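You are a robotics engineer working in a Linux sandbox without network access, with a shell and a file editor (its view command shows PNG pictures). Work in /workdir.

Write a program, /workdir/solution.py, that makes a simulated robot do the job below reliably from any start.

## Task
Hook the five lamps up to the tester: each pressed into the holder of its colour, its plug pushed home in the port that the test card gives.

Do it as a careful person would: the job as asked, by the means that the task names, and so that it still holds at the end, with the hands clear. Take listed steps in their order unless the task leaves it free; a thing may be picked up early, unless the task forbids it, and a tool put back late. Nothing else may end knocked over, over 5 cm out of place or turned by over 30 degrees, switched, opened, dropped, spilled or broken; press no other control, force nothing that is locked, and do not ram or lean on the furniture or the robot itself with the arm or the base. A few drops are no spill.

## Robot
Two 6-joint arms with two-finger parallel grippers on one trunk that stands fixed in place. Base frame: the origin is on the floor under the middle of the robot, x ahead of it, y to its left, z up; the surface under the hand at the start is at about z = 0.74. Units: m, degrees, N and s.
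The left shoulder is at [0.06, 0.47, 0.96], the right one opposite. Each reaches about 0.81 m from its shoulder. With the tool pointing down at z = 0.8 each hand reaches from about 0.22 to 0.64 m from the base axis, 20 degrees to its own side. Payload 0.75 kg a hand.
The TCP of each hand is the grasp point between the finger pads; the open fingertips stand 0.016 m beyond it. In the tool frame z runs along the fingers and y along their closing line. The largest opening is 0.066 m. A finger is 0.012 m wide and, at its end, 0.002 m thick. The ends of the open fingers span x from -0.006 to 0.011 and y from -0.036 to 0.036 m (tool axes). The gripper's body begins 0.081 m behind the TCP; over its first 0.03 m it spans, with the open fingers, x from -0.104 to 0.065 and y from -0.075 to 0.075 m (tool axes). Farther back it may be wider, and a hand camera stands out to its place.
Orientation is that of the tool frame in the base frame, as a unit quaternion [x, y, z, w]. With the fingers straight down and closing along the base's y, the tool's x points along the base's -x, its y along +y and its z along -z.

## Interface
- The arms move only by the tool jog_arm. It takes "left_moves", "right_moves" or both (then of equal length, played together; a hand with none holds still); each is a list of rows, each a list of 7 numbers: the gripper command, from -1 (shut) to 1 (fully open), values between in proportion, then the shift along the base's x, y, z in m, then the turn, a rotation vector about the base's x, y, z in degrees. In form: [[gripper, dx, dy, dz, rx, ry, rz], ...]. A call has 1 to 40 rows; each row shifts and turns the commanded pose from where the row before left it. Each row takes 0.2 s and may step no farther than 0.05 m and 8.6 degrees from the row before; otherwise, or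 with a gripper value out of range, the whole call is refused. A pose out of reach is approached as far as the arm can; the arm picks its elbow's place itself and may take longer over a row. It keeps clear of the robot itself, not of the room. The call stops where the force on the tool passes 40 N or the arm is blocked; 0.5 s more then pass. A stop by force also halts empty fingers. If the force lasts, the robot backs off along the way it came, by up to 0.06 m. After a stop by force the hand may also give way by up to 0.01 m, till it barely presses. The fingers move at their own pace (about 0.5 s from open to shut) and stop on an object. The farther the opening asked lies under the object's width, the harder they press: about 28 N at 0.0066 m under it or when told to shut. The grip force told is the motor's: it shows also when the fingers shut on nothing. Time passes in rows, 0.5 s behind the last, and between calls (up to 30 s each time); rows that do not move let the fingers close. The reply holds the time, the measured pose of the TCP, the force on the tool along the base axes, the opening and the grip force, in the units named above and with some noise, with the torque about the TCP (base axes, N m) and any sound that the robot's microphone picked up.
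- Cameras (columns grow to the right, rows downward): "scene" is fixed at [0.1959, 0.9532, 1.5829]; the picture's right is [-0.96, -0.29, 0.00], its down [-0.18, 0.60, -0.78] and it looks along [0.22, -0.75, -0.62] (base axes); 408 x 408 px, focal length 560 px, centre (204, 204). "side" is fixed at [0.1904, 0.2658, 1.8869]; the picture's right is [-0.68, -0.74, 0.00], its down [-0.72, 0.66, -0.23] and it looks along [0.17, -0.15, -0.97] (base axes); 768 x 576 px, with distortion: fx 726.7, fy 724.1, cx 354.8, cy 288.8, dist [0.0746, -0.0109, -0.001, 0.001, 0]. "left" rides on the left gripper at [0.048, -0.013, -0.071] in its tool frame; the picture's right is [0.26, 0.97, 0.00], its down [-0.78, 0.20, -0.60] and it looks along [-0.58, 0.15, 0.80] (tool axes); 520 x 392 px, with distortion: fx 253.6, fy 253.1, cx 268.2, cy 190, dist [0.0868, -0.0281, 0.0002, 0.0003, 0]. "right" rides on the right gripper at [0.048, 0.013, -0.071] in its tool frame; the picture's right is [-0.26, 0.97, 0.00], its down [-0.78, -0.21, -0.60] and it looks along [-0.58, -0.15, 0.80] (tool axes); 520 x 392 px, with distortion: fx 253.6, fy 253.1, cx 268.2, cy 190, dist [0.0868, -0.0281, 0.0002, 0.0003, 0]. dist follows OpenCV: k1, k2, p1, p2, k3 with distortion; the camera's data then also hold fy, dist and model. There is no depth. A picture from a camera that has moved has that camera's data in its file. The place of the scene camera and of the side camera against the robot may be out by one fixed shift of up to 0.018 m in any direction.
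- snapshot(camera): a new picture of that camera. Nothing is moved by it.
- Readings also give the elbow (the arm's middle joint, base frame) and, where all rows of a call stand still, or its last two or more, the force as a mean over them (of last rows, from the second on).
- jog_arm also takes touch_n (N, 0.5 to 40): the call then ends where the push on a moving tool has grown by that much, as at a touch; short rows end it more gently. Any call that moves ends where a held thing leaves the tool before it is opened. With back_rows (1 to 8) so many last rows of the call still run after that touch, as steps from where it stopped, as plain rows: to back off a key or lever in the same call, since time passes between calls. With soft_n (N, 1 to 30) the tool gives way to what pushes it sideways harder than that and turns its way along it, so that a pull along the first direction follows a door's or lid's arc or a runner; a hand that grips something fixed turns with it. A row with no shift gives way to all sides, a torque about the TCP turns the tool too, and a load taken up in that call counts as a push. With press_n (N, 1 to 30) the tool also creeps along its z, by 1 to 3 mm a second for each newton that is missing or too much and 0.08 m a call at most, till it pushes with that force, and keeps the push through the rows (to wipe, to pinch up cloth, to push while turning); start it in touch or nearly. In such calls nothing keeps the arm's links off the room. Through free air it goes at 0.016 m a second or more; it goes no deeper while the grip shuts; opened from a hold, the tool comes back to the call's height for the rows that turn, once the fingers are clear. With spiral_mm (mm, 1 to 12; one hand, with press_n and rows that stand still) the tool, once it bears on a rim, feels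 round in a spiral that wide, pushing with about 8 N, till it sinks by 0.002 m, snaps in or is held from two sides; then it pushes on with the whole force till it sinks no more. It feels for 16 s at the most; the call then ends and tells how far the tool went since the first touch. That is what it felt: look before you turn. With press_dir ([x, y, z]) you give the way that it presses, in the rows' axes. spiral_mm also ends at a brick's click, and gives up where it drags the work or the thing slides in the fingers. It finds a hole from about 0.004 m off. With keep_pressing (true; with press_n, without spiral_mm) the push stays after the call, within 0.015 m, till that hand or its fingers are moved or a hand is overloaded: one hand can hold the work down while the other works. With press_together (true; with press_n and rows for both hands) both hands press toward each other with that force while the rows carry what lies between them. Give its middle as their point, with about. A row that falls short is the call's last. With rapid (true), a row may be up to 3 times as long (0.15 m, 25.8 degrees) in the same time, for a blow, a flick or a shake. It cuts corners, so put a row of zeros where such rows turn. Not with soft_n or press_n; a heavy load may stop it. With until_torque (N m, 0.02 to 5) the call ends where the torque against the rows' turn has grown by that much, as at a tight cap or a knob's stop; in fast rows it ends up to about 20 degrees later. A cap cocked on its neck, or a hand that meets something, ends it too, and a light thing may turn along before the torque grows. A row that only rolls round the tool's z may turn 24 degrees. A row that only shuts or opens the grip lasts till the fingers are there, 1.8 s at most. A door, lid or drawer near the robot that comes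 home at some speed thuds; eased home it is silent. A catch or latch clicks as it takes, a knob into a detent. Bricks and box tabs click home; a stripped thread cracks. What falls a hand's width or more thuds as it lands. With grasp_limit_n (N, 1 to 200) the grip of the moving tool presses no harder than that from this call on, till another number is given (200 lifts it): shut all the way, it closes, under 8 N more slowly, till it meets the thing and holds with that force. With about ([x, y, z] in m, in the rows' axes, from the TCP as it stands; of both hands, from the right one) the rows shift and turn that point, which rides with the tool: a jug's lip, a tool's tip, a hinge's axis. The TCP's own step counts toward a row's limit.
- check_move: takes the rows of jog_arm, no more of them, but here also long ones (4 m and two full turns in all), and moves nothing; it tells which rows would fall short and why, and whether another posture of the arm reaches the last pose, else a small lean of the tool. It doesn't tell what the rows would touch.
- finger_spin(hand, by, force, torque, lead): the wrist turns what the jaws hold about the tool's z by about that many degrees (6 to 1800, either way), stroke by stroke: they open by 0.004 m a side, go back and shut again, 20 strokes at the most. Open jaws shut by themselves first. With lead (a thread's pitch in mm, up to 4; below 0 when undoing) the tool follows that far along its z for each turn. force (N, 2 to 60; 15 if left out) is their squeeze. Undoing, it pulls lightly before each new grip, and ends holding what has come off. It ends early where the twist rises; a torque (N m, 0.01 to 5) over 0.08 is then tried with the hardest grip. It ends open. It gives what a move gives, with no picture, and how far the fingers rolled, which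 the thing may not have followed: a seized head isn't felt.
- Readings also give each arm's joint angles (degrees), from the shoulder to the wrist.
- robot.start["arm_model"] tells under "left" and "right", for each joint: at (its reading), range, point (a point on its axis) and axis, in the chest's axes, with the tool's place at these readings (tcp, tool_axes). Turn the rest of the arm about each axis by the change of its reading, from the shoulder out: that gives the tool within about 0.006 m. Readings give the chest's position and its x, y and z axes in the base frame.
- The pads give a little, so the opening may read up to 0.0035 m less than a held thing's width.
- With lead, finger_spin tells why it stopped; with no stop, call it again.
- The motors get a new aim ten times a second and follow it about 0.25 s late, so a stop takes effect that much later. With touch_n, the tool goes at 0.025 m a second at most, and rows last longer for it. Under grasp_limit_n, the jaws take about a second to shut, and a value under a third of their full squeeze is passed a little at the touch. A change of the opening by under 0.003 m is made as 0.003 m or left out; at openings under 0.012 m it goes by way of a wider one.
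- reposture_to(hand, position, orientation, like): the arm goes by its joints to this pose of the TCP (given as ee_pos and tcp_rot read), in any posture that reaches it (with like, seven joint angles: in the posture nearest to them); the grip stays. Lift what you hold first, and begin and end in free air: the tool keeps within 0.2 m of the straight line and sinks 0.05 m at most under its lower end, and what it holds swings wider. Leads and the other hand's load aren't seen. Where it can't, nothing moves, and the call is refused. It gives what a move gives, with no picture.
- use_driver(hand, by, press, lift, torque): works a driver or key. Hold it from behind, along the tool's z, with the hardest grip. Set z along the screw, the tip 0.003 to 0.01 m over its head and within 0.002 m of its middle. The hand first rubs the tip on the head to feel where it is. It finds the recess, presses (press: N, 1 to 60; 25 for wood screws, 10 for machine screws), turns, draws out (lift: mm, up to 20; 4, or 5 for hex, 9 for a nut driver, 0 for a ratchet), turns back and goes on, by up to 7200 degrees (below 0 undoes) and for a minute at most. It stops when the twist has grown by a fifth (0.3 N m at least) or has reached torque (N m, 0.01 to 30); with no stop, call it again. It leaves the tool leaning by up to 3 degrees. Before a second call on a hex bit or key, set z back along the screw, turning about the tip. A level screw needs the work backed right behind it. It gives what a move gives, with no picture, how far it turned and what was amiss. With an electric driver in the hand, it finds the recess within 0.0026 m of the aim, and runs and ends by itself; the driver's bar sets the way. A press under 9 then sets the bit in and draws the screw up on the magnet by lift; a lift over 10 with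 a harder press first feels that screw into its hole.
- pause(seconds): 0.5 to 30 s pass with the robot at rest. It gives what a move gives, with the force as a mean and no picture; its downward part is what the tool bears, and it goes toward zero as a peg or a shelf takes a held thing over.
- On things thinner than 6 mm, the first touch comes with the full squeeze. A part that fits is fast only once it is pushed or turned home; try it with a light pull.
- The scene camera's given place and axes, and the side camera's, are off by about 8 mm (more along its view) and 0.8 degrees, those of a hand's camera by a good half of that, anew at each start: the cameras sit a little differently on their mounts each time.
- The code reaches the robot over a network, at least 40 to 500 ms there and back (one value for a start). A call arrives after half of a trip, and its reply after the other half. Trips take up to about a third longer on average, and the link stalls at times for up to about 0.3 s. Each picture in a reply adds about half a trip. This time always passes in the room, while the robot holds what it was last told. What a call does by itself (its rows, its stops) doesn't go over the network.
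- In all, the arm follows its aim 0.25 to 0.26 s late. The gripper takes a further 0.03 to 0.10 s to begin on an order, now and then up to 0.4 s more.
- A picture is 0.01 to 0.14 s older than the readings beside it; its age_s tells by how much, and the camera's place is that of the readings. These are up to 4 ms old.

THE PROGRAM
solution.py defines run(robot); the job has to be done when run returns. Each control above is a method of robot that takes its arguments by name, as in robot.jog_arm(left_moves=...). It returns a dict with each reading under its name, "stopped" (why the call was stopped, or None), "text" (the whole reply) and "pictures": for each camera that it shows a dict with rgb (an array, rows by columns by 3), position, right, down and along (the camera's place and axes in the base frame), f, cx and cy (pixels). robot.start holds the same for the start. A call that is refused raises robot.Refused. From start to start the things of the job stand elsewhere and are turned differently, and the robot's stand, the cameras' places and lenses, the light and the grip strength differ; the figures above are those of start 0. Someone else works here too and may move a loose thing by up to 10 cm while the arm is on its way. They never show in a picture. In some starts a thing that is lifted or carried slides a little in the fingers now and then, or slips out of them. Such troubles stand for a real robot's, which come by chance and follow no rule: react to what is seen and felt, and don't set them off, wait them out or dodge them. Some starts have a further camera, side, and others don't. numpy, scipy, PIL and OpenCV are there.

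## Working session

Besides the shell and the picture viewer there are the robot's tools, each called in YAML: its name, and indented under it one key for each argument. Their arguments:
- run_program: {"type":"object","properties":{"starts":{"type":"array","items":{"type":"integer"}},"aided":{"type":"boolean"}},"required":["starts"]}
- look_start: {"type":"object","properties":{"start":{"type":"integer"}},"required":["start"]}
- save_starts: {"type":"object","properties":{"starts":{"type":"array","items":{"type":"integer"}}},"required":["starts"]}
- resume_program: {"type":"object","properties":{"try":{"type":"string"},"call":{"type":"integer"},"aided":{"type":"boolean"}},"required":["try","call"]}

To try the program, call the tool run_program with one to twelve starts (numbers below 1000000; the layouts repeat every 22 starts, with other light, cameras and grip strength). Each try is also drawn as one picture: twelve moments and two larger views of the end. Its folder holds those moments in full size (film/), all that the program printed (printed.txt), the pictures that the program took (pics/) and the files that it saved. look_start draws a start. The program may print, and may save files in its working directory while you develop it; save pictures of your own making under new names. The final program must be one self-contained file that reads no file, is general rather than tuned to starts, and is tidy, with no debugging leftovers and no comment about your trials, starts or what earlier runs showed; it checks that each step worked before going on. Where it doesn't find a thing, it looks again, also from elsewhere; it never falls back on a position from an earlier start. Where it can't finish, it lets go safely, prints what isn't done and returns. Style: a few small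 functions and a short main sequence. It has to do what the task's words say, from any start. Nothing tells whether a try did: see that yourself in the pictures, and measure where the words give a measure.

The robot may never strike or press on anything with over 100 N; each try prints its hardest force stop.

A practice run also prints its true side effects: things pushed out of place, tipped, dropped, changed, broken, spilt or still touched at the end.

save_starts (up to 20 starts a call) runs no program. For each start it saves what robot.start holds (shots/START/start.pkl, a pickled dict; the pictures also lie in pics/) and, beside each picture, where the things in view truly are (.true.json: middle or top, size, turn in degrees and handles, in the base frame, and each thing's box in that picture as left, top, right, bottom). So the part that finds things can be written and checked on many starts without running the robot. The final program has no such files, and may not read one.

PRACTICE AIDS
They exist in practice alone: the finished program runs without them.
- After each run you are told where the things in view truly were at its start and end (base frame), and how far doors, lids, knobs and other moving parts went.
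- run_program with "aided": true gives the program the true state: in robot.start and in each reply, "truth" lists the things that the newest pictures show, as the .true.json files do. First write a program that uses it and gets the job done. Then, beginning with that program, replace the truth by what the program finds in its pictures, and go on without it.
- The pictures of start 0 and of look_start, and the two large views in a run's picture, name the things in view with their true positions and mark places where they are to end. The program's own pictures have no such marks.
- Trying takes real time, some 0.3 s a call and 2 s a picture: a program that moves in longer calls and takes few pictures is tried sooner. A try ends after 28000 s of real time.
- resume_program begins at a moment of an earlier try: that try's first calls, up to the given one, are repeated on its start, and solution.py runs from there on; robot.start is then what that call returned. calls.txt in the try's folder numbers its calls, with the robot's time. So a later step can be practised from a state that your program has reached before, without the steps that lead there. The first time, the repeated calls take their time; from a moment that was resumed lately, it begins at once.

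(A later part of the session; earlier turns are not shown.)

```bash
cd /workdir/w; cat p4_job.py
```

```text
# ---------------------------------------------------------------- planning

CHEST_FRONT, CHEST_TOP, TIP_RADIUS = 0.192, 0.843, 0.0025
BODY = pose(), [CHEST_FRONT, 0.6, CHEST_TOP]
AREA = list(grid([0.25, 0.37, 0.49, 0.61], np.arange(-0.45, 0.46, 0.15)).reshape(-1, 2))


def hand_points(opening):
    """Points along the gripper's outermost edges, in the tool's frame."""
    y = opening / 2
    edges = [([-0.004, y + 0.001, 0.017], [-0.028, y + 0.008, -0.06]), ([0.01, y + 0.002, 0.017], [0.02, y + 0.026, -0.03]),
             ([0.02, y + 0.026, -0.03], [0.02, 0.078, -0.075]), ([0.02, 0.078, -0.075], [-0.035, 0.078, -0.075]),
             ([-0.035, 0.078, -0.075], [-0.11, 0.02, -0.075]), ([0.03, 0.015, -0.055], [0.07, 0.025, -0.07]), ([0.07, 0.025, -0.07], [0.045, 0.03, -0.2]),
             ([-0.02, 0.078, -0.12], [-0.03, 0.045, -0.23])]
    half = np.vstack([np.linspace(a, b, 6) for a, b in edges])
    return np.vstack([half, half * [1, -1, 1]])


def clearance(tools, opening, boxes):
    """For each tool pose, the least distance from the hand to the boxes (pose of the middle, half sizes) and from its body to the table."""
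    hand = hand_points(opening)
    points = hand @ tools[:, :3, :3].swapaxes(1, 2) + tools[:, None, :3, 3]
    beyond = np.array([abs(place(inv(M), points)) - half for M, half in boxes])
    over_table = points[:, hand[:, 2] < -0.05, 2].min(1) - TABLE - 0.012
    return np.minimum((norm(np.maximum(beyond, 0), axis=3) + np.minimum(beyond.max(3), 0)).min((0, 2)), over_table)


def crowding(room, scale):
    return np.exp(np.minimum(-room / scale, 5))


def in_socket(goal):
    return goal[2, 3] > -0.04


def tip(thing, arm, socket):
    """Where the round tip of a held thing's pin is, in a socket's frame."""
    return place(inv(socket) @ arm.pose @ arm.held, (thing.PIN - TIP_RADIUS) * X) + TIP_RADIUS * X


def poised(thing, distance, slant):
    """The pose, in a socket's frame, of a thing whose tip stands this far before it."""
    return pose(-(distance + TIP_RADIUS) * X) @ turn('Y', slant) @ pose((TIP_RADIUS - thing.PIN) * X)


class Move:
    """One hand's way of taking a thing to a goal in the tester's frame: the angle of its grip, its roll at either end,
    the skew by which the closing fingers turn a thing that lies, and the slant at which the pin meets the socket."""

    def __init__(self, cost, arm, goal, angle, skew, pick_roll, put_roll):
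        self.cost, self.arm, self.goal, self.angle, self.skew = cost, arm, goal, angle, skew
        self.pick_roll, self.put_roll, self.slant = turn('X', pick_roll), turn('X', put_roll), 0

    def grip(self, thing):
        return thing.swivel(thing.PLUMB, self.skew) @ self.pick_roll @ thing.grip(self.angle, not upright(thing.pose))


class Job:
    ROLLS = np.arange(-180, 180, 10)

    def __init__(self, robot):
        self.arms = left, right = Arm(robot, 'left'), Arm(robot, 'right')
        left.other, right.other = right, left
        self.lamps, self.plugs = ({colour: kind(colour) for colour in PAINT} for kind in (Lamp, Plug))
        self.things = [*self.lamps.values(), *self.plugs.values()]
        self.tester = self.colours = self.racks = self.front = None
        self.booked = []

    def obstacles(self, but=None):
        """The robot's body, the tester, the lamps and the plugs in its ports, as boxes."""
        boxes = [BODY]
        if self.tester is not None:
            boxes.append((self.tester @ pose(-0.0275 * Z), [0.055, 0.13, 0.0275]))
        standing = [thing for thing in self.things if thing.pose is not None and (isinstance(thing, Lamp) or thing.seat is not None)]
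        return boxes + [thing.box(thing.pose) for thing in standing if thing is not but]

    def effort(self, arm, tools, opening, thing=None, margin=0.012):
        """The cost of each tool pose, from the arm's posture and from what is near the hand."""
        busy = [] if arm.other.held is None else arm.other.boxes()
        return arm.strain(tools) + crowding(clearance(tools, opening, self.obstacles(thing) + busy), margin)

    def grip_costs(self, arm, thing, M, lying):
        """The cost of holding the thing at pose M, or a little farther from the shoulder, for each of its grips and each roll about its axis."""
        tools = M @ np.array([turn('X', roll) for roll in self.ROLLS]) @ np.array([thing.grip(angle, lying) for angle in thing.ANGLES])[:, None]
        costs = (tools[..., 2, 1] / (0.25 if M[2, 3] < TABLE + 0.018 else 0.7)) ** 2 + 100 * (tools[..., 2, 2] > -0.45)
        costs[costs > 6] = 100
        tools, outward = tools[costs < 100], pose(0.012 * unit((M[:3, 3] - arm.shoulder) * [1, 1, 0]))
        booked = [thing.box(self.tester @ seat) for seat in self.booked if apart(self.tester @ seat, M) > 0.01]
        room = np.minimum(clearance(tools, thing.WIDTH + 0.018, self.obstacles(thing) + booked), clearance(tools @ back(0.06), 0.03, [BODY]))
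        costs[costs < 100] += arm.strain(outward @ tools) + 0.5 * arm.strain(tools @ back(0.09)) + 0.6 * crowding(room, 0.004)
        return costs

    def best_move(self, thing, start, goal, arms=None):
        """The easiest way for one hand to take the thing from a pose to a goal. A lamp's lead should end up towards the robot,
        a plug's push should not have too long a lever on the shoulder, and a lamp that fell among other things is taken from straight above."""
        angles, end, moves = np.array(list(thing.ANGLES)), self.tester @ goal, []
        loose = not upright(start) and start[2, 3] < RACK_TOP + thing.WIDTH and (thing.seat is None or start is not thing.pose)
        liking = np.minimum(list(thing.ANGLES.values()), 50 if in_socket(goal) else 0.3)
        if loose and isinstance(thing, Lamp):
            liking += 7 * min(self.cramped(start), 1) ** 2 * abs(np.sin(np.radians(angles)))
        first, last = self.ROLLS[:, None], self.ROLLS
        twist = upright(start) * (first / 60) ** 4 + upright(goal) * (((last - first) / 70) ** 2 + (last / 110) ** 2 + (last / 75) ** 4)
        corners = isinstance(thing, Plug) * 0.3 * (((first + 45) % 90 - 45) / 10) ** 2
        for arm in arms or self.arms:
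            lever = in_socket(goal) * abs(np.cross(end[:3, 3] - arm.shoulder, end[:3, 0])[2])
            failed = sum(0.5 + 0.5 * (abs(move.angle - angles) < 8) for move in thing.failures[-4:] if move.arm is arm)
            put = self.grip_costs(arm, thing, end, not upright(start)) + (liking + failed)[:, None] + crowding(0.62 - lever, 0.05)
            for skew in (0, -13, 13, -26, 26) if loose else (0,):
                pick = self.grip_costs(arm, thing, start @ thing.swivel(thing.PLUMB, skew), not upright(start)) + (skew / 45) ** 2
                cost = pick[:, :, None] + put[:, None] + twist + corners
                a, i, j = np.unravel_index(cost.argmin(), cost.shape)
                moves.append(Move(cost.min(), arm, goal, angles[a], skew, self.ROLLS[i], self.ROLLS[j]))
        return min(moves, key=lambda move: move.cost)

    def by_way_of(self, thing, stop):
        """The first of two moves that take a thing home with a stop on the way, at the cost of both."""
        move = self.best_move(thing, thing.pose, stop)
        move.cost += 1 + self.best_move(thing, self.tester @ stop, thing.home).cost
        if not in_socket(stop):
            move.cost += 0.5 + upright(thing.pose) + self.unfit(thing, self.tester @ stop)
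        return move

    def free_holders(self, thing):
        taken = [lamp.seat for lamp in self.lamps.values() if lamp.seat is not None]
        return [holder(k) for k in range(5) if isinstance(thing, Lamp) and all(apart(holder(k), seat) > 0.01 for seat in taken)]

    def table_stops(self, thing):
        """The best places on the table to put a thing down for another grip."""
        spots = [pose([x, y, thing.WIDTH / 2 - 0.055]) for x, y in grid([-0.13, -0.18, -0.22], np.arange(-0.21, 0.22, 0.07)).reshape(-1, 2)]
        spots.sort(key=lambda spot: self.unfit(thing, self.tester @ spot) + 3 * abs((self.tester @ spot)[1, 3]))
        return [spot @ turn('Z', yaw) for spot in spots[:7] for yaw in (-50, 0, 50)]

    def plan(self, thing):
        moves = [self.best_move(thing, thing.pose, thing.home)]
        for stops, worth_it in ((self.free_holders, 2), (self.table_stops, 3 + upright(thing.pose))):
            if min(move.cost for move in moves) > worth_it and not thing.at_home():
                moves += [self.by_way_of(thing, stop) for stop in stops(thing)]
        return min(moves, key=lambda move: move.cost)

    def covers(self, colour, M):
        """How likely the loop of this colour's lead, once it is hooked up, hangs over a loose thing at pose M."""
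        if M is None:
            return 0.5
        x, y, _ = place(inv(self.tester) @ M, Plug.STATION * X)
        ends = sorted(things[colour].home[1, 3] for things in (self.lamps, self.plugs))
        return ramp(x, -0.23, -0.16) * ramp(abs(y - np.clip(y, *ends)), 0.09, 0.035)

    def cramped(self, M):
        """The cost of lying by the racks, or farther out than anything lay at first, where other things may stand or the table may end."""
        x, y, _ = M[:3, 3]
        room = [2 * (x - self.front), norm(self.racks - [x, y], axis=1).min() - 0.06, y + 0.025 - self.racks[:, 1].min(), self.racks[:, 1].max() + 0.025 - y]
        return crowding(np.array(room), 0.02).sum()

    def unfit(self, thing, M):
        """The cost of a loose thing lying at pose M: among the hooked-up leads, by a loose plug, beyond its lead's reach, or cramped."""
        buried = max((self.covers(colour, M) for colour, plug in self.plugs.items() if plug.seat is not None), default=0)
        far = isinstance(thing, Plug) * crowding(LEAD - apart(self.tester @ self.lamps[thing.colour].home, M), 0.012)
        near = sum(crowding(apart(plug.pose, M) - 0.02, 0.02) for plug in self.plugs.values() if plug is not thing and plug.pose is not None)
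        return 4 * buried + near + far + self.cramped(M)

    def order(self):
        """The order of the colours that leaves a free holder for each hand-over and buries no loose plug under a lead."""
        homes, costs = {colour: k for k, colour in enumerate(self.colours)}, {}
        self.booked = [holder(k) for k in range(5)]
        for (colour, lamp), k in itertools.product(self.lamps.items(), range(5)):
            costs[colour, k] = 0 if lamp.pose is None else (self.best_move(lamp, lamp.pose, lamp.home) if k == homes[colour] else self.by_way_of(lamp, holder(k))).cost
        self.booked = []

        def cost(order):
            moves = sum(min(costs[colour, homes[later]] for later in order[i:]) for i, colour in enumerate(order))
            return moves + 1.5 * sum(self.covers(earlier, self.plugs[later].pose) for earlier, later in itertools.combinations(order, 2))
        return min(itertools.permutations(self.colours), key=cost)

    # ------------------------------------------------------------ looking

    def use(self, arm):
        """Sends idle hands other than this one out of the way."""
        for other in self.arms:
            if other is not arm and other.held is None and apart(other.pose, other.rest) > 0.05:
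                other.travel(other.rest, 0.03)
        return arm

    def perch(self, spot, offset, arms, plumb=1.0):
        """The easiest way for a hand to stand at an offset (in its own axes) from a spot: the cost, the hand and its pose."""
        leans = grid(np.arange(-75, 76, 15), np.arange(0, 51, 10)).reshape(-1, 2)
        tools = np.array([pose(spot) @ leaning(*lean) @ pose(offset) for lean in leans])
        sights = tools[:, :3, :3] @ (arms[0].mount[:3, 3] + offset)
        past_body = spot[0] + sights[:, 0] / sights[:, 2] * (CHEST_TOP - spot[2]) - CHEST_FRONT
        liking = plumb * norm((leans - [0, 12]) / [60, 35], axis=1) ** 2 + crowding(past_body - 0.008, 0.01)
        arm, costs = min(((arm, self.effort(arm, tools, 0.066) + liking) for arm in arms), key=lambda item: item[1].min())
        return costs.min(), arm, tools[costs.argmin()]

    def hover(self, spot, offset, arms):
        _, arm, tool = self.perch(spot, offset, arms)
        if arm.held is None:
            arm.grip = 1.0
        self.use(arm).travel(tool, 0.03)
        return arm

    def overlook(self, spot, arms=None, distance=0.18):
        return self.hover(spot, [0.04, 0, -distance], arms or self.arms).look()

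    def see_tester(self, view, doubt, least=0.55):
        """Measures the tester anew, and with it what sits in it; tells whether it shows."""
        model = tester_model(self.colours, [ball for thing in self.things for ball in thing.balls()])

        def attempt(guess, doubt):
            M, share = fit(view, model, guess, [doubt] * 3 + [doubt / 3] * 3, least)
            return (M, share) if M is None or abs(M[2, 3] - TESTER_TOP) < 0.04 and M[2, 2] > 0.975 else (None, 0)
        M, share = attempt(self.tester, doubt)
        for seek in (lambda: swing_tester(view, self.tester, self.colours), lambda: spot_tester(view, self.colours)[0]):
            guess = seek() if share < 0.65 else None
            if guess is not None:
                M, share = max((M, share), attempt(guess, 8.5), key=lambda item: item[1])
        if M is not None:
            self.tester = M
            for thing in self.things:
                thing.pose = thing.pose if thing.seat is None else M @ thing.seat
        return M is not None

    def find_tester(self, arms=None):
        middle = np.array([0.5, -0.03, TESTER_TOP]) if self.tester is None else self.tester[:3, 3]
        for shift in ([0, 0], [-0.09, 0], [0.06, -0.1], [0.06, 0.1], [-0.07, -0.12], [-0.07, 0.12], [0.1, 0], [-0.16, 0]):
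            view = self.overlook(middle + [*shift, 0] + 0.03 * X, arms, 0.22)
            guess, colours = spot_tester(view, self.colours)
            if guess is not None:
                self.tester, self.colours = guess, colours
                if self.see_tester(view, 7):
                    return view
        raise Setback('the tester was not found')

    def read_card(self):
        """The port (from 0) for each colour. The fingers hide part of the card, so its two columns are read from different places."""
        colours = digits = None
        for ahead, side in itertools.product((0.12, 0.07, 0.17), (-0.13, 0.13, -0.2, 0.2, -0.06, 0.06)):
            if (digits if side < 0 else colours) is None:
                view = self.overlook(self.tester[:3, 3] + [ahead, side, 0], distance=0.22)
                faces = [card_face(view, self.tester, yaw) for yaw in (0, -10, 10, -20, 20)]
                sure, reading = max((read_digits(*face) for face in faces), key=lambda item: item[0])
                digits = digits or (reading if sure > 0.45 else None)
                colours = colours or next(filter(None, (read_dots(*face) for face in faces)), None)
        if not (colours and digits):
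            raise Setback('the test card could not be read')
        return dict(zip(colours, digits))

    def see_seated(self, view, thing):
< truncated lines 249-443 >
...lant)) / 2.5 for goal, roll, slant in options]
        if costs.min() > 8:
            raise Setback(f'the {thing.name} sits askew in the fingers')
        move.goal, roll, move.slant = options[costs.argmin()]
        move.put_roll = move.put_roll @ turn('X', roll)

    def line_up(self, thing, move, beside):
        """Brings the pin just before its socket, or as far beside that as asked. The readings' error changes
        on the way down, so the pin and the socket are measured again until the hand has all but got there."""
        arm = move.arm
        self.carry(thing, move)
        self.reconsider(thing, move)
        arm.go(pose(0.03 * Z) @ self.aim(thing, move, 0.012), 0.015)
        run_up = arm.run_up((self.tester @ move.goal)[:3, 0], 0.006)
        for doubt in (6, 4, 2.5, 2.5, 2.5):
            if not self.see_both(thing, arm, doubt) and doubt < 6:
                raise Setback('the tester does not show from near by')
            lookout = self.aim(thing, move, 0.006)
            step = gap(arm.pose, lookout)
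            if norm(step[:3]) < 0.005 and norm(step[3:]) < np.radians(3):
                break
            if arm.strain(lookout[None])[0] > 5:
                raise Setback('the socket is out of reach')
            arm.land(lookout, run_up, 0.003)
        socket = self.tester @ move.goal
        for _ in range(4):
            miss = np.r_[-0.002, beside] - tip(thing, arm, socket)
            if norm(miss * [0.5, 1, 1]) > 0.001:
                arm.step(socket[:3, :3] @ miss * (1 if norm(miss) > 0.0015 else 0.7), run_up)

    def straighten(self, thing, move):
        """Swings a slanting lamp back in the fingers: while its pin stands on the tester, the hand shifts till it slants the other way."""
        arm, socket = move.arm, self.tester @ move.goal @ move.put_roll
        for _ in range(4):
            self.see_held(arm.look(), thing, arm)
            if tip(thing, arm, socket)[0] > thing.ENTERED:
                break
            swing = arm.pose @ arm.held - socket @ turn('Y', -10 * np.sign(move.slant))
            arm.jog(split(0.025 * swing[:3, 0] * [1, 1, 0], 0.003))

    def poke(self, thing, move):
        """Moves the pin on gently and tells whether it has entered the socket."""
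        arm, socket = move.arm, self.tester @ move.goal
        arm.jog(split(0.008 * socket[:3, 0], 0.003))
        arm.bear(4.5 * socket[:3, 0])
        if move.slant:
            self.straighten(thing, move)
        x, y, z = tip(thing, arm, socket)
        return x - 0.5 * np.hypot(y, z) > thing.ENTERED

    def hold_down(self, arm, y):
        """Sets a hand's shut fingertips on the tester's top, as near to the line y as it can, and bears down."""
        before = self.tester
        if not self.see_tester(self.overlook(place(self.tester, [0, y / 2 + arm.shoulder[1] / 8, 0]), [arm]), 9):
            raise Setback('the other hand does not see the tester')
        busy = [(self.tester @ inv(before) @ M, half) for M, half in arm.other.boxes()]
        spots = grid([-0.035, 0.035], np.arange(-0.108, 0.11, 0.024), [0]).reshape(-1, 3)
        outward = heading(place(self.tester, y * Y) - arm.shoulder)
        leans = [leaning(outward + yaw, tilt) @ turn('Z', roll) @ back(0.017) for yaw, tilt, roll in grid([-35, -18, 0, 18, 35], [25, 42, 55], [-95, -70, -35, 0, 35, 70, 95]).reshape(-1, 3)]
        tools = np.array([pose(spot + 0.012 * Z) @ leans for spot in place(self.tester, spots)]).reshape(-1, 4, 4)
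        costs = arm.strain(tools) + crowding(clearance(tools, 0, self.obstacles()), 0.005) + crowding(clearance(tools, 0, busy) - 0.012, 0.008)
        choice = np.argmin(costs + 100 * (costs > 5) + np.repeat(abs(spots[:, 1] - y) * (8 + 200 * abs(y)) + 0.2 * (spots[:, 0] < 0), len(leans)))
        if costs[choice] > 5:
            raise Setback('the other hand cannot reach the tester')
        arm.grip = -1.0
        arm.travel(pose(0.03 * Z) @ tools[choice])
        if arm.land(tools[choice], arm.run_up(-Z, 0.006), 0.004) < 0.016:
            arm.bear(-7 * Z, -0.012 * Z)
            for _ in range(3):
                if norm(arm.force) < 27:
                    arm.bear(arm.push - min((32 - norm(arm.force)) / 1.5, 6) * Z)

    @contextlib.contextmanager
    def steadied(self, arm, y):
        """The tester would slide under a plug's push, so this hand holds it down meanwhile."""
        tester = self.tester
        with contextlib.suppress(Setback):
            self.hold_down(arm, y)
        self.tester = tester
        yield
        with contextlib.suppress(Setback):
            arm.bear(0 * Z, 0.03 * Z)
            arm.travel(arm.rest, 0.03)

    def press_home(self, thing, arm):
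        """Pushes harder step by step, with a wiggle against the friction, till the thing snaps in or the hand has gone too far for that."""
        socket, start, aimed = self.tester @ thing.home, arm.pose, 0
        along, across, _ = socket[:3, :3].T
        deepest = max(1.3 * thing.PIN, tip(thing, arm, socket)[0] + 0.005)
        wiggle = np.outer([1, 1, -1, -1, -1, -1, 1, 1], min(0.00125, 5 / arm.stiffness(across)) * across)
        with contextlib.nullcontext() if arm.snapped or upright(thing.home) else self.steadied(arm.other, thing.home[1, 3]), contextlib.suppress(Setback):
            for step in range(11):
                if arm.snapped or tip(thing, arm, socket)[0] > deepest:
                    break
                gone = np.clip(gap(start, arm.pose)[:3] @ along, aimed, thing.PIN / 2.5)
                more = np.clip((36 - norm(arm.force)) / 3, 0, 2.3) * (norm(arm.push) < 25)
                arm.bear(arm.push + more * unit(along - 0.25 * Z), (gone - aimed) * along, wiggle if step > 1 else ())
                aimed = gone
            arm.bear(0 * X, 0.005 * upright(thing.home) * along)
        thing.snapped = thing.done = arm.snapped

    def let_go(self, arm):
        arm.held = None
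        if arm.push.any():
            arm.bear(0 * X)
        if arm.grip == -1:
            arm.set_opening(arm.opening + 0.016)
        arm.jog(split(gap(arm.pose, arm.pose @ back(0.06)), 0.015))

    def set_down(self, thing, arm, stops):
        """Lays the thing down near the best of some stops, where the table is bare and it can be taken again, as flat as the grip allows."""
        def best(places, costs=0):
            pitches = np.arange(0, 91, 15)
            rests = [pose(max((thing.PIN - thing.STATION) * np.sin(np.radians(pitch)) - thing.WIDTH / 2, 0) * Z) @ thing.swivel('YX', pitch, roll)
                     for roll in (0, 180) for pitch in pitches]
            tools = places[:, None] @ rests @ inv(arm.held)
            efforts = self.effort(arm, tools.reshape(-1, 4, 4), arm.opening, thing, 0.005).reshape(len(places), -1) + np.tile(pitches, 2) / 60
            costs += efforts.min(1) + [self.unfit(thing, M) for M in places]
            i = min(np.argsort(costs)[:10], key=lambda i: costs[i] + self.best_move(thing, places[i], thing.home).cost / 2)
            return places[i], tools[i, efforts[i].argmin()]
        stop = inv(self.tester) @ best(self.tester @ stops)[0]
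        view = self.overlook(place(self.tester, stop[:3, 3]), [arm], 0.15)
        self.see_tester(view, 9)
        shifts = grid(np.arange(-0.04, 0.041, 0.02), np.arange(-0.06, 0.061, 0.02), [0]).reshape(-1, 3)
        places = np.array([self.tester @ pose(shift) @ stop for shift in shifts])
        around = grid(*2 * [np.linspace(-0.027, 0.027, 19)], [0]).reshape(-1, 3)
        M, tool = best(places, 6 * view.at(view.marks(), (places @ pose(thing.MIDDLE))[:, None, :3, 3] + around).mean(1) + norm(shifts, axis=1) / 0.15)
        arm.travel(pose(0.03 * Z) @ tool)
        arm.land(pose(0.005 * Z) @ tool, arm.run_up(-Z, 0.006), 0.003)
        thing.pose = pointing(M[:3, 3], M[:3, 0])

    def insert(self, thing, move):
        """Puts the pin into a socket, and presses it home if that is the thing's own and the grip is good for that.
        A pin tends to stray away from the shoulder, so after a miss it is aimed a little beside the socket."""
        arm = move.arm
        aims = np.array([[0, 0], [0.8, -0.3], [-1, -0.5], [1.8, -0.5], [0.3, 1.3]]) + [ramp(move.angle, 120, 145), thing.BEST_AIM]
        for beside in 0.001 * aims * [np.sign(arm.shoulder[1]), 1]:
            arm.snapped = entered = False
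            with contextlib.suppress(Setback):
                self.line_up(thing, move, beside)
                entered = self.poke(thing, move)
            if arm.opening < 0.006:
                raise Setback(f'the {thing.name} slipped out of the fingers')
            if entered:
                thing.seat = move.goal @ move.put_roll @ (inv(move.pick_roll) if upright(move.goal) else np.eye(4))
                if thing.at_home() and (arm.snapped or move.angle < 140 and not move.slant):
                    self.press_home(thing, arm)
                if thing.done or not thing.at_home() or self.see_both(thing, arm, 4) and tip(thing, arm, self.tester @ thing.home)[0] > thing.PIN / 2:
                    thing.pose = self.tester @ thing.seat
                    return
            thing.seat = None
            arm.bear(0 * X, -0.03 * (self.tester @ move.goal)[:3, 0])
        raise Setback(f'the {thing.name} did not go into its socket')

    def advance(self, thing, move):
        """Takes the gripped thing to the move's goal. What stays well out of its socket under a second push may rest on a lead,
        and is put in anew. What was only suspected of having popped out, and doesn't snap again, has been home all along."""
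        arm, again, suspect = move.arm, thing.at_home(), thing.suspect
        arm.snapped = thing.suspect = False
        if again:
            self.press_home(thing, arm)
            if thing.done or thing.proud < (0.003 if suspect or isinstance(thing, Plug) else 0.0016):
                arm.snapped |= suspect
                return
        self.lift(thing, arm)
        if isinstance(thing, Lamp) and move.goal is thing.home:
            self.lay_out(thing, arm, again)
        if in_socket(move.goal):
            self.insert(thing, move)
        else:
            self.set_down(thing, arm, [move.goal])

    def recover(self, thing):
        """After a setback, sets down what is still held loose and takes the hands away."""
        for arm in self.arms:
            if arm.held is not None and thing.seat is None:
                M = arm.pose @ arm.held
                thing.pose = pose([*M[:2, 3], TABLE])
                with contextlib.suppress(Setback):
                    if arm.opening > 0.006:
                        arm.bear(0 * X, -0.025 * M[:3, 0])
                        self.set_down(thing, arm, self.table_stops(thing))
            with contextlib.suppress(Setback):
                if arm.held is not None or arm.pose[2, 3] < CLEAR - 0.07:
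                    self.let_go(arm)

    def mount(self, thing, setbacks=8):
        """Takes a thing home, in as many moves as that needs, unless it meets this many setbacks."""
        lost = isinstance(thing, Plug) or thing.pose is None or thing.handled
        for _ in range(8):
            move = None
            try:
                if thing.done or not setbacks or self.arms[0].time > PATIENCE or lost and not self.find(thing) or thing.done:
                    return
                move = self.plan(thing)
                move = self.approach(thing, move)
                self.pick(thing, move)
                self.advance(thing, move)
                self.let_go(move.arm)
                thing.suspect = thing.done and not move.arm.snapped
                thing.snapped = thing.done = thing.at_home() and move.arm.snapped
                lost = False
            except Setback as setback:
                print(f'{setback}; trying again')
                self.recover(thing)
                lost, setbacks = True, setbacks - 1
            if move and (lost or thing.at_home()):
                thing.failures.append(move)

    def fish_out(self, lamp, plug):
        """Takes the plug of a fallen lamp that no hand gets at, lifts the lamp out by the lead and lays both down in the open."""
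        lamp.pose, lamp.failures = None, []
        try:
            if self.find(plug):
                stops = self.table_stops(plug)
                move = self.approach(plug, min((self.best_move(plug, plug.pose, stop) for stop in stops), key=lambda move: move.cost))
                self.pick(plug, move)
                self.lift(plug, move.arm)
                self.dangle(move.arm, lamp, pointing((self.tester @ self.table_stops(lamp)[0])[:3, 3], -np.sign(move.arm.shoulder[1]) * Y))
                self.set_down(plug, move.arm, [stop for stop in stops if 0.1 < apart(self.tester @ stop, lamp.pose) < 0.27] or stops)
                self.let_go(move.arm)
        except Setback as setback:
            print(setback)
            self.recover(plug)

    def hook_up(self, lamp, plug):
        self.mount(lamp, 4)
        if lamp.handled and lamp.seat is None and not (lamp.pose is not None and upright(lamp.pose)) and self.arms[0].time < PATIENCE:
            self.fish_out(lamp, plug)
        self.mount(lamp, 4)
        if lamp.done:
            self.mount(plug)

    def check(self):
        """Takes back the mark 'done' from each thing that doesn't show at home from any of several places,
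        and, if more were heard to pop out, from those that stand out the farthest."""
        doubted = [thing for thing in self.things if thing.done]
        for spot in ([-0.07, 0.06, 0], [-0.07, -0.06, 0], [-0.11, 0, 0], [-0.02, 0.12, 0], [-0.02, -0.12, 0]):
            if doubted:
                view = self.overlook(place(self.tester, spot), distance=0.15)
                if not self.see_tester(view, 9):
                    view = self.find_tester()
                doubted = [thing for thing in doubted if not (self.see_seated(view, thing) and thing.done)]
        for thing in doubted:
            thing.done = False
        for thing in sorted((thing for thing in self.things if thing.done), key=lambda thing: thing.proud - 0.002 * len(thing.failures))[self.arms[0].snaps:]:
            thing.done, thing.snapped, thing.suspect = False, False, True


def run(robot):
    job = Job(robot)
    try:
        job.find_tester()
        ports = job.read_card()
        for k, colour in enumerate(job.colours):
            job.lamps[colour].home, job.plugs[colour].home = holder(k), port(ports[colour])
        job.survey()
        order = job.order()
        for _ in range(5):
            for colour in order:
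                job.hook_up(job.lamps[colour], job.plugs[colour])
            job.check()
            if all(thing.done for thing in job.things):
                break
    except Setback as setback:
        print(setback)
    with contextlib.suppress(Setback):
        job.use(None)
    missing = [thing.name for thing in job.things if not thing.done]
    print('Not done: ' + ', '.join(missing) if missing else 'All five lamps are hooked up.')
```

```bash
cd /workdir/w; sed -n 247,445p p4_job.py
```

```text
    def see_seated(self, view, thing):
        """Tells whether the thing shows in its socket, and notes whether it is all the way home there."""
        seat = self.tester @ thing.seat
        M, merit = thing.measure(view, seat, [4, 1.5, 1.5, 4, 4, 4])
        if merit > 0.65:
            thing.pose, thing.proud = M, -(inv(seat) @ M)[0, 3]
            thing.done = thing.snapped and abs(thing.proud) < 0.004
        return merit > 0.65

    def may_lie(self, thing, view, spots, level, reach):
        """Which of some spots at one level the thing can be at."""
        x, y, _ = place(inv(self.tester), spots).T
        ok = (norm(spots - view.eye, axis=1) < 0.4) & (((abs(x) < 0.065) & (abs(y) < 0.14)) == (level > TESTER_TOP))
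        ok &= (level > RACK_TOP) | (x < 0.08) | (abs(y) > 0.15)
        lamp = self.lamps[thing.colour]
        if thing is not lamp and lamp.pose is not None:
            ok &= (x < 0.08) & (norm(spots - lamp.pose[:3, 3], axis=1) < LEAD + 0.05)
        for other in (lamp, thing):
            if other.seat is not None or other is not thing and other.pose is not None:
                ok &= norm(np.cross(unit(spots - view.eye), place(other.pose, other.MIDDLE) - view.eye), axis=1) > 1.2 * other.WIDTH
        return ok if thing.pose is None else ok & (norm(spots - thing.pose[:3, 3], axis=1) < reach)

    def sight(self, view, thing, sure, reach=1.0):
        """Looks for a thing in a picture: in its socket, if it has one, or else within reach of where it was."""
        if thing.seat is not None and self.see_seated(view, thing):
            return True
        last, found = thing.pose, []
        guesses = thing.candidates(view, lambda spots, level: self.may_lie(thing, view, spots, level, reach))
        if last is not None:
            unturned = [pose(place(M, thing.MIDDLE), last[:3, :3]) @ pose(-thing.MIDDLE) for M in guesses if upright(M) == upright(last)]
            guesses = [M for M in guesses if not (upright(M) and upright(last))] + [M for M in unturned if upright(M) or reach < 1 and apart(M, last) < 0.04]
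        for guess in guesses:
            M, merit = thing.measure(view, guess, [5, 5, 5, 1, 3, 3] if upright(guess) else [4, 4, 5, 4, 4, 8])
            unlikely = isinstance(thing, Lamp) and not (upright(guess) or thing.handled) or thing.seat is not None
            unlikely |= thing.elusive and thing.colour == 'white' and merit < 0.72
            found.append((merit - 0.2 * unlikely - (0.25 * apart(guess, last) / reach if last is not None else 0), M))
        merit, M = max(found, key=lambda item: item[0], default=(0, None))
        if merit > sure:
            thing.pose, thing.seat, thing.snapped = M, None, False
        return merit > sure

    def see_held(self, view, thing, arm):
        """Measures how the thing sits in the fingers, where it may have slid or tipped. A plug may be held by its edges."""
        fits, roll = [], 45 * (arm.opening > thing.WIDTH + 0.001)
        for angle in (0, -14, 14, -28, 28):
            guess = arm.pose @ arm.held @ thing.swivel('YX', angle, roll)
            M, share = fit(view, thing.model, guess, [3, 1.4, 1.4, 10, 4, 4] if roll else [3, 0.4, 2, 1, 5, 1], 0.42)
            fits.append((M, 0 if M is None else share - abs(angle) / 400))
            if share > 0.7:
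                break
        M, _ = max(fits, key=lambda item: item[1])
        if M is None:
            raise Setback(f'the {thing.name} does not show in the fingers')
        slip = inv(arm.pose @ arm.held) @ M
        arm.held = arm.held @ pointing(slip[:3, 3], slip[:3, 0])
        middle, half = thing.box(M)
        view.hide(place(middle, half * list(itertools.product((-1, 1), repeat=3))))

    def survey(self):
        """Looks over the table until each lamp has shown, and where the plugs lie."""
        x, y, _ = self.tester[:3, 3]
        first = [[x + 0.02, y - 0.27], *([max(x - 0.2, 0.27), y + side] for side in (-0.16, 0, 0.18)), [x + 0.02, y + 0.3]]
        for i, spot in enumerate(first + sorted(AREA, key=lambda spot: norm([spot[0] - x, abs(spot[1] - y) / 2 - 0.14]))):
            if i >= len(first) and all(lamp.pose is not None for lamp in self.lamps.values()):
                break
            view = self.overlook([*spot, TABLE + 0.02], distance=0.22)
            for thing in self.things:
                if thing.pose is None:
                    self.sight(view, thing, 0.95)
        self.racks = np.array([lamp.pose[:2, 3] for lamp in self.lamps.values() if lamp.pose is not None] + [[x, y - 0.15], [x, y + 0.15]])
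        self.front = max(min([plug.pose[0, 3] for plug in self.plugs.values() if plug.pose is not None] + [x - 0.18]), 0.245)

    def find(self, thing):
        """Looks for a thing where it should be, then farther and farther away and with less and less demand; tells whether it showed."""
        lamp = self.lamps[thing.colour]
        expected = self.tester[:2, 3] - [0.2, 0] if thing.pose is None else thing.pose[:2, 3]
        if thing is not lamp and lamp.pose is not None:
            way = expected - lamp.pose[:2, 3]
            expected = lamp.pose[:2, 3] + unit(way) * min(norm(way), LEAD - 0.06)
        for sure, count in ((0.92, 3), (0.8, 9), (0.65, 18)):
            for spot in [expected] + sorted(AREA, key=lambda spot: norm(spot - expected))[:count]:
                view = self.overlook([*spot, TABLE + 0.02])
                self.see_tester(view, 9)
                if self.sight(view, thing, sure):
                    return True
            thing.elusive = True
        return False

    # ------------------------------------------------------------ handling

    def approach(self, thing, move):
        """Brings a hand to where it can take the thing, and plans anew on what it sees from there."""
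        for attempt in range(5):
            if move.cost > 12:
                raise Setback(f'no hand can get at the {thing.name}')
            arm = self.use(move.arm)
            arm.grip = (thing.WIDTH + (0.016, 0.01, 0.022)[len(thing.failures) % 3] + abs(move.skew) / 5000) / 0.033 - 1
            arm.travel(thing.pose @ move.grip(thing) @ back(0.09))
            view = arm.look()
            self.see_tester(view, 7)
            if not self.sight(view, thing, 0.55, 0.15):
                raise Setback(f'the {thing.name} is not where it was')
            for lamp in self.lamps.values():
                if lamp is not thing and lamp.seat is None and lamp.pose is not None and apart(lamp.pose, thing.pose) < 0.15:
                    self.sight(view, lamp, 0.85, 0.15)
            if attempt < 3:
                move = self.best_move(thing, thing.pose, move.goal, [arm])
                move = self.plan(thing) if move.cost > 2.5 + 2 * attempt else move
            lookout = thing.pose @ move.grip(thing) @ back(0.09)
            if move.arm is arm and apart(arm.pose, lookout) < 0.045 + 0.01 * attempt and arm.swing_to(lookout) < 35:
                return move
        raise Setback(f'the {thing.name} could not be made out')

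    def pick(self, thing, move):
        arm, grip = move.arm, move.grip(thing)
        run_up = arm.run_up((thing.pose @ grip)[:3, 2], 0.014)
        arm.land(thing.pose @ grip @ back(0.033), run_up, 0.006)
        M, share = thing.locate(arm.look(), thing.pose, [4, 4, 4, 1, 2, 2] if upright(thing.pose) else [4, 4, 4, 2, 2, 5])
        if M is None or isinstance(thing, Lamp) and share < 0.7:
            raise Setback(f'the {thing.name} does not show from near by')
        M = M @ turn('X', 180 * (M[:3, 1] @ thing.pose[:3, 1] < 0))    # the grip was planned for this way up
        thing.pose, thing.handled = M, True
        if arm.land(M @ grip, run_up, 0.0018) > 0.009:
            raise Setback(f'the fingers did not get round the {thing.name}')
        arm.set_opening(0)
        if not thing.WIDTH - 0.004 < arm.opening < thing.WIDEST:
            raise Setback(f'the {thing.name} was not gripped')
        aligned = thing.swivel(thing.PLUMB, move.skew) @ move.pick_roll
        grip = inv(aligned) @ grip
        grip[[0, 2], 3] = (inv(M @ aligned) @ arm.pose)[[0, 2], 3]
        arm.held = inv(grip)

    def lift(self, thing, arm):
        """Draws the thing out of its socket or off the table."""
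        arm.jog(split(-0.045 * thing.pose[:3, 0] if upright(thing.pose) or thing.seat is not None else 0.045 * Z, 0.008))
        thing.seat = None

    def aloft(self, arm, M, lower=0):
        """The easiest way for a hand to hold one end of a lead so that the other hangs over pose M."""
        return self.perch([*M[:2, 3], ALOFT - lower], -0.04 * X, [arm], 0.2)

    def dangle(self, arm, end, M):
        """Lifts the held end of a lead till its other end hangs free, sets that down at pose M and draws the lead straight, so that it lies flat."""
        arm.travel(self.aloft(arm, (arm.pose + (M if end.pose is None else end.pose)) / 2, -0.05 * isinstance(end, Lamp))[2], 0.03)
        for drawn, lower in ((0, 0), (0, 0.06), (0.15, 0.11), (0.25, 0.205)):
            arm.travel(self.aloft(arm, M @ pose(-drawn * X), lower)[2], 0.03)
        end.pose = M

    def lay_out(self, lamp, arm, anyway):
        """If a held lamp's plug would end up in a bad place, takes it by the lead to a better one, where it points away from the holder."""
        plug, home = self.plugs[lamp.colour], (self.tester @ lamp.home)[:2, 3]

        def trailing(way, length):
            return pointing([*home + length * unit(way[:2]), TABLE + 0.006], np.r_[unit(way[:2]), 0])

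        def onward(M):
            return np.mean([min(self.best_move(plug, M @ plug.swivel('Z', yaw), plug.home).cost, 5) for yaw in (-20, 20)])
        if plug.seat is not None:
            return
        places = [trailing((self.tester @ turn('Z', yaw))[:3, 0], length) for yaw in range(108, 253, 8) for length in (TRAIL, 0.26, 0.2)]
        costs = [self.unfit(plug, M) + self.aloft(arm, M)[0] + 5 * (TRAIL - norm(M[:2, 3] - home)) for M in places]
        cost, M = min(((costs[i] + onward(places[i]), places[i]) for i in np.argsort(costs)[:20]), key=lambda item: item[0])
        if plug.pose is not None and norm(plug.pose[:2, 3] - home) > TRAIL - 0.03:
            plug.pose = trailing(plug.pose[:2, 3] - home, TRAIL)
        if anyway or plug.pose is None or self.unfit(plug, plug.pose) + onward(plug.pose) > cost + 0.3:
            self.dangle(arm, plug, M)

    def aim(self, thing, move, distance):
        """The tool's pose that has the pin this far before its socket."""
        return self.tester @ move.goal @ move.put_roll @ poised(thing, distance, move.slant) @ inv(move.arm.held)

    def see_both(self, thing, arm, doubt):
        """Measures the held thing and the tester in one picture; tells whether the tester shows."""
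        view = arm.look()
        self.see_held(view, thing, arm)
        return self.see_tester(view, doubt, 0.4)

    def carry(self, thing, move):
        """Carries the thing to a place from which the hand can see all of the tester."""
        arm, attitude = move.arm, (move.goal @ move.put_roll @ thing.grip(move.angle, False))[:3, :3]
        for _ in range(3):
            arm.travel(self.tester @ pose([-0.015, move.goal[1, 3], 0], attitude) @ back(0.12))
            before = self.tester
            if not self.see_both(thing, arm, 8):
                self.find_tester([arm])
            elif apart(before, self.tester) < 0.035:
                return
        raise Setback('the tester could not be made out')

    def reconsider(self, thing, move):
        """Suits the roll at the socket to the way the thing sits in the fingers. A lamp may also go in at a slant, or to another holder."""
        slants = range(-24, 25, 8) if upright(move.goal) else [0]
        options = list(itertools.product([move.goal] + self.free_holders(thing), range(-60, 61, 10), slants))
        tools = np.array([self.tester @ goal @ move.put_roll @ turn('X', roll) @ poised(thing, 0.012, slant) for goal, roll, slant in options]) @ inv(move.arm.held)
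        costs = self.effort(move.arm, tools, thing.WIDTH, thing, 0.004) + crowding(-tools[:, 2, 2] - 0.45, 0.06)
        costs += [(roll / 30) ** 2 + 3 * (goal is not move.goal) + np.sqrt(abs(slant)) / 2.5 for goal, roll, slant in options]
        if costs.min() > 8:
            raise Setback(f'the {thing.name} sits askew in the fingers')
```

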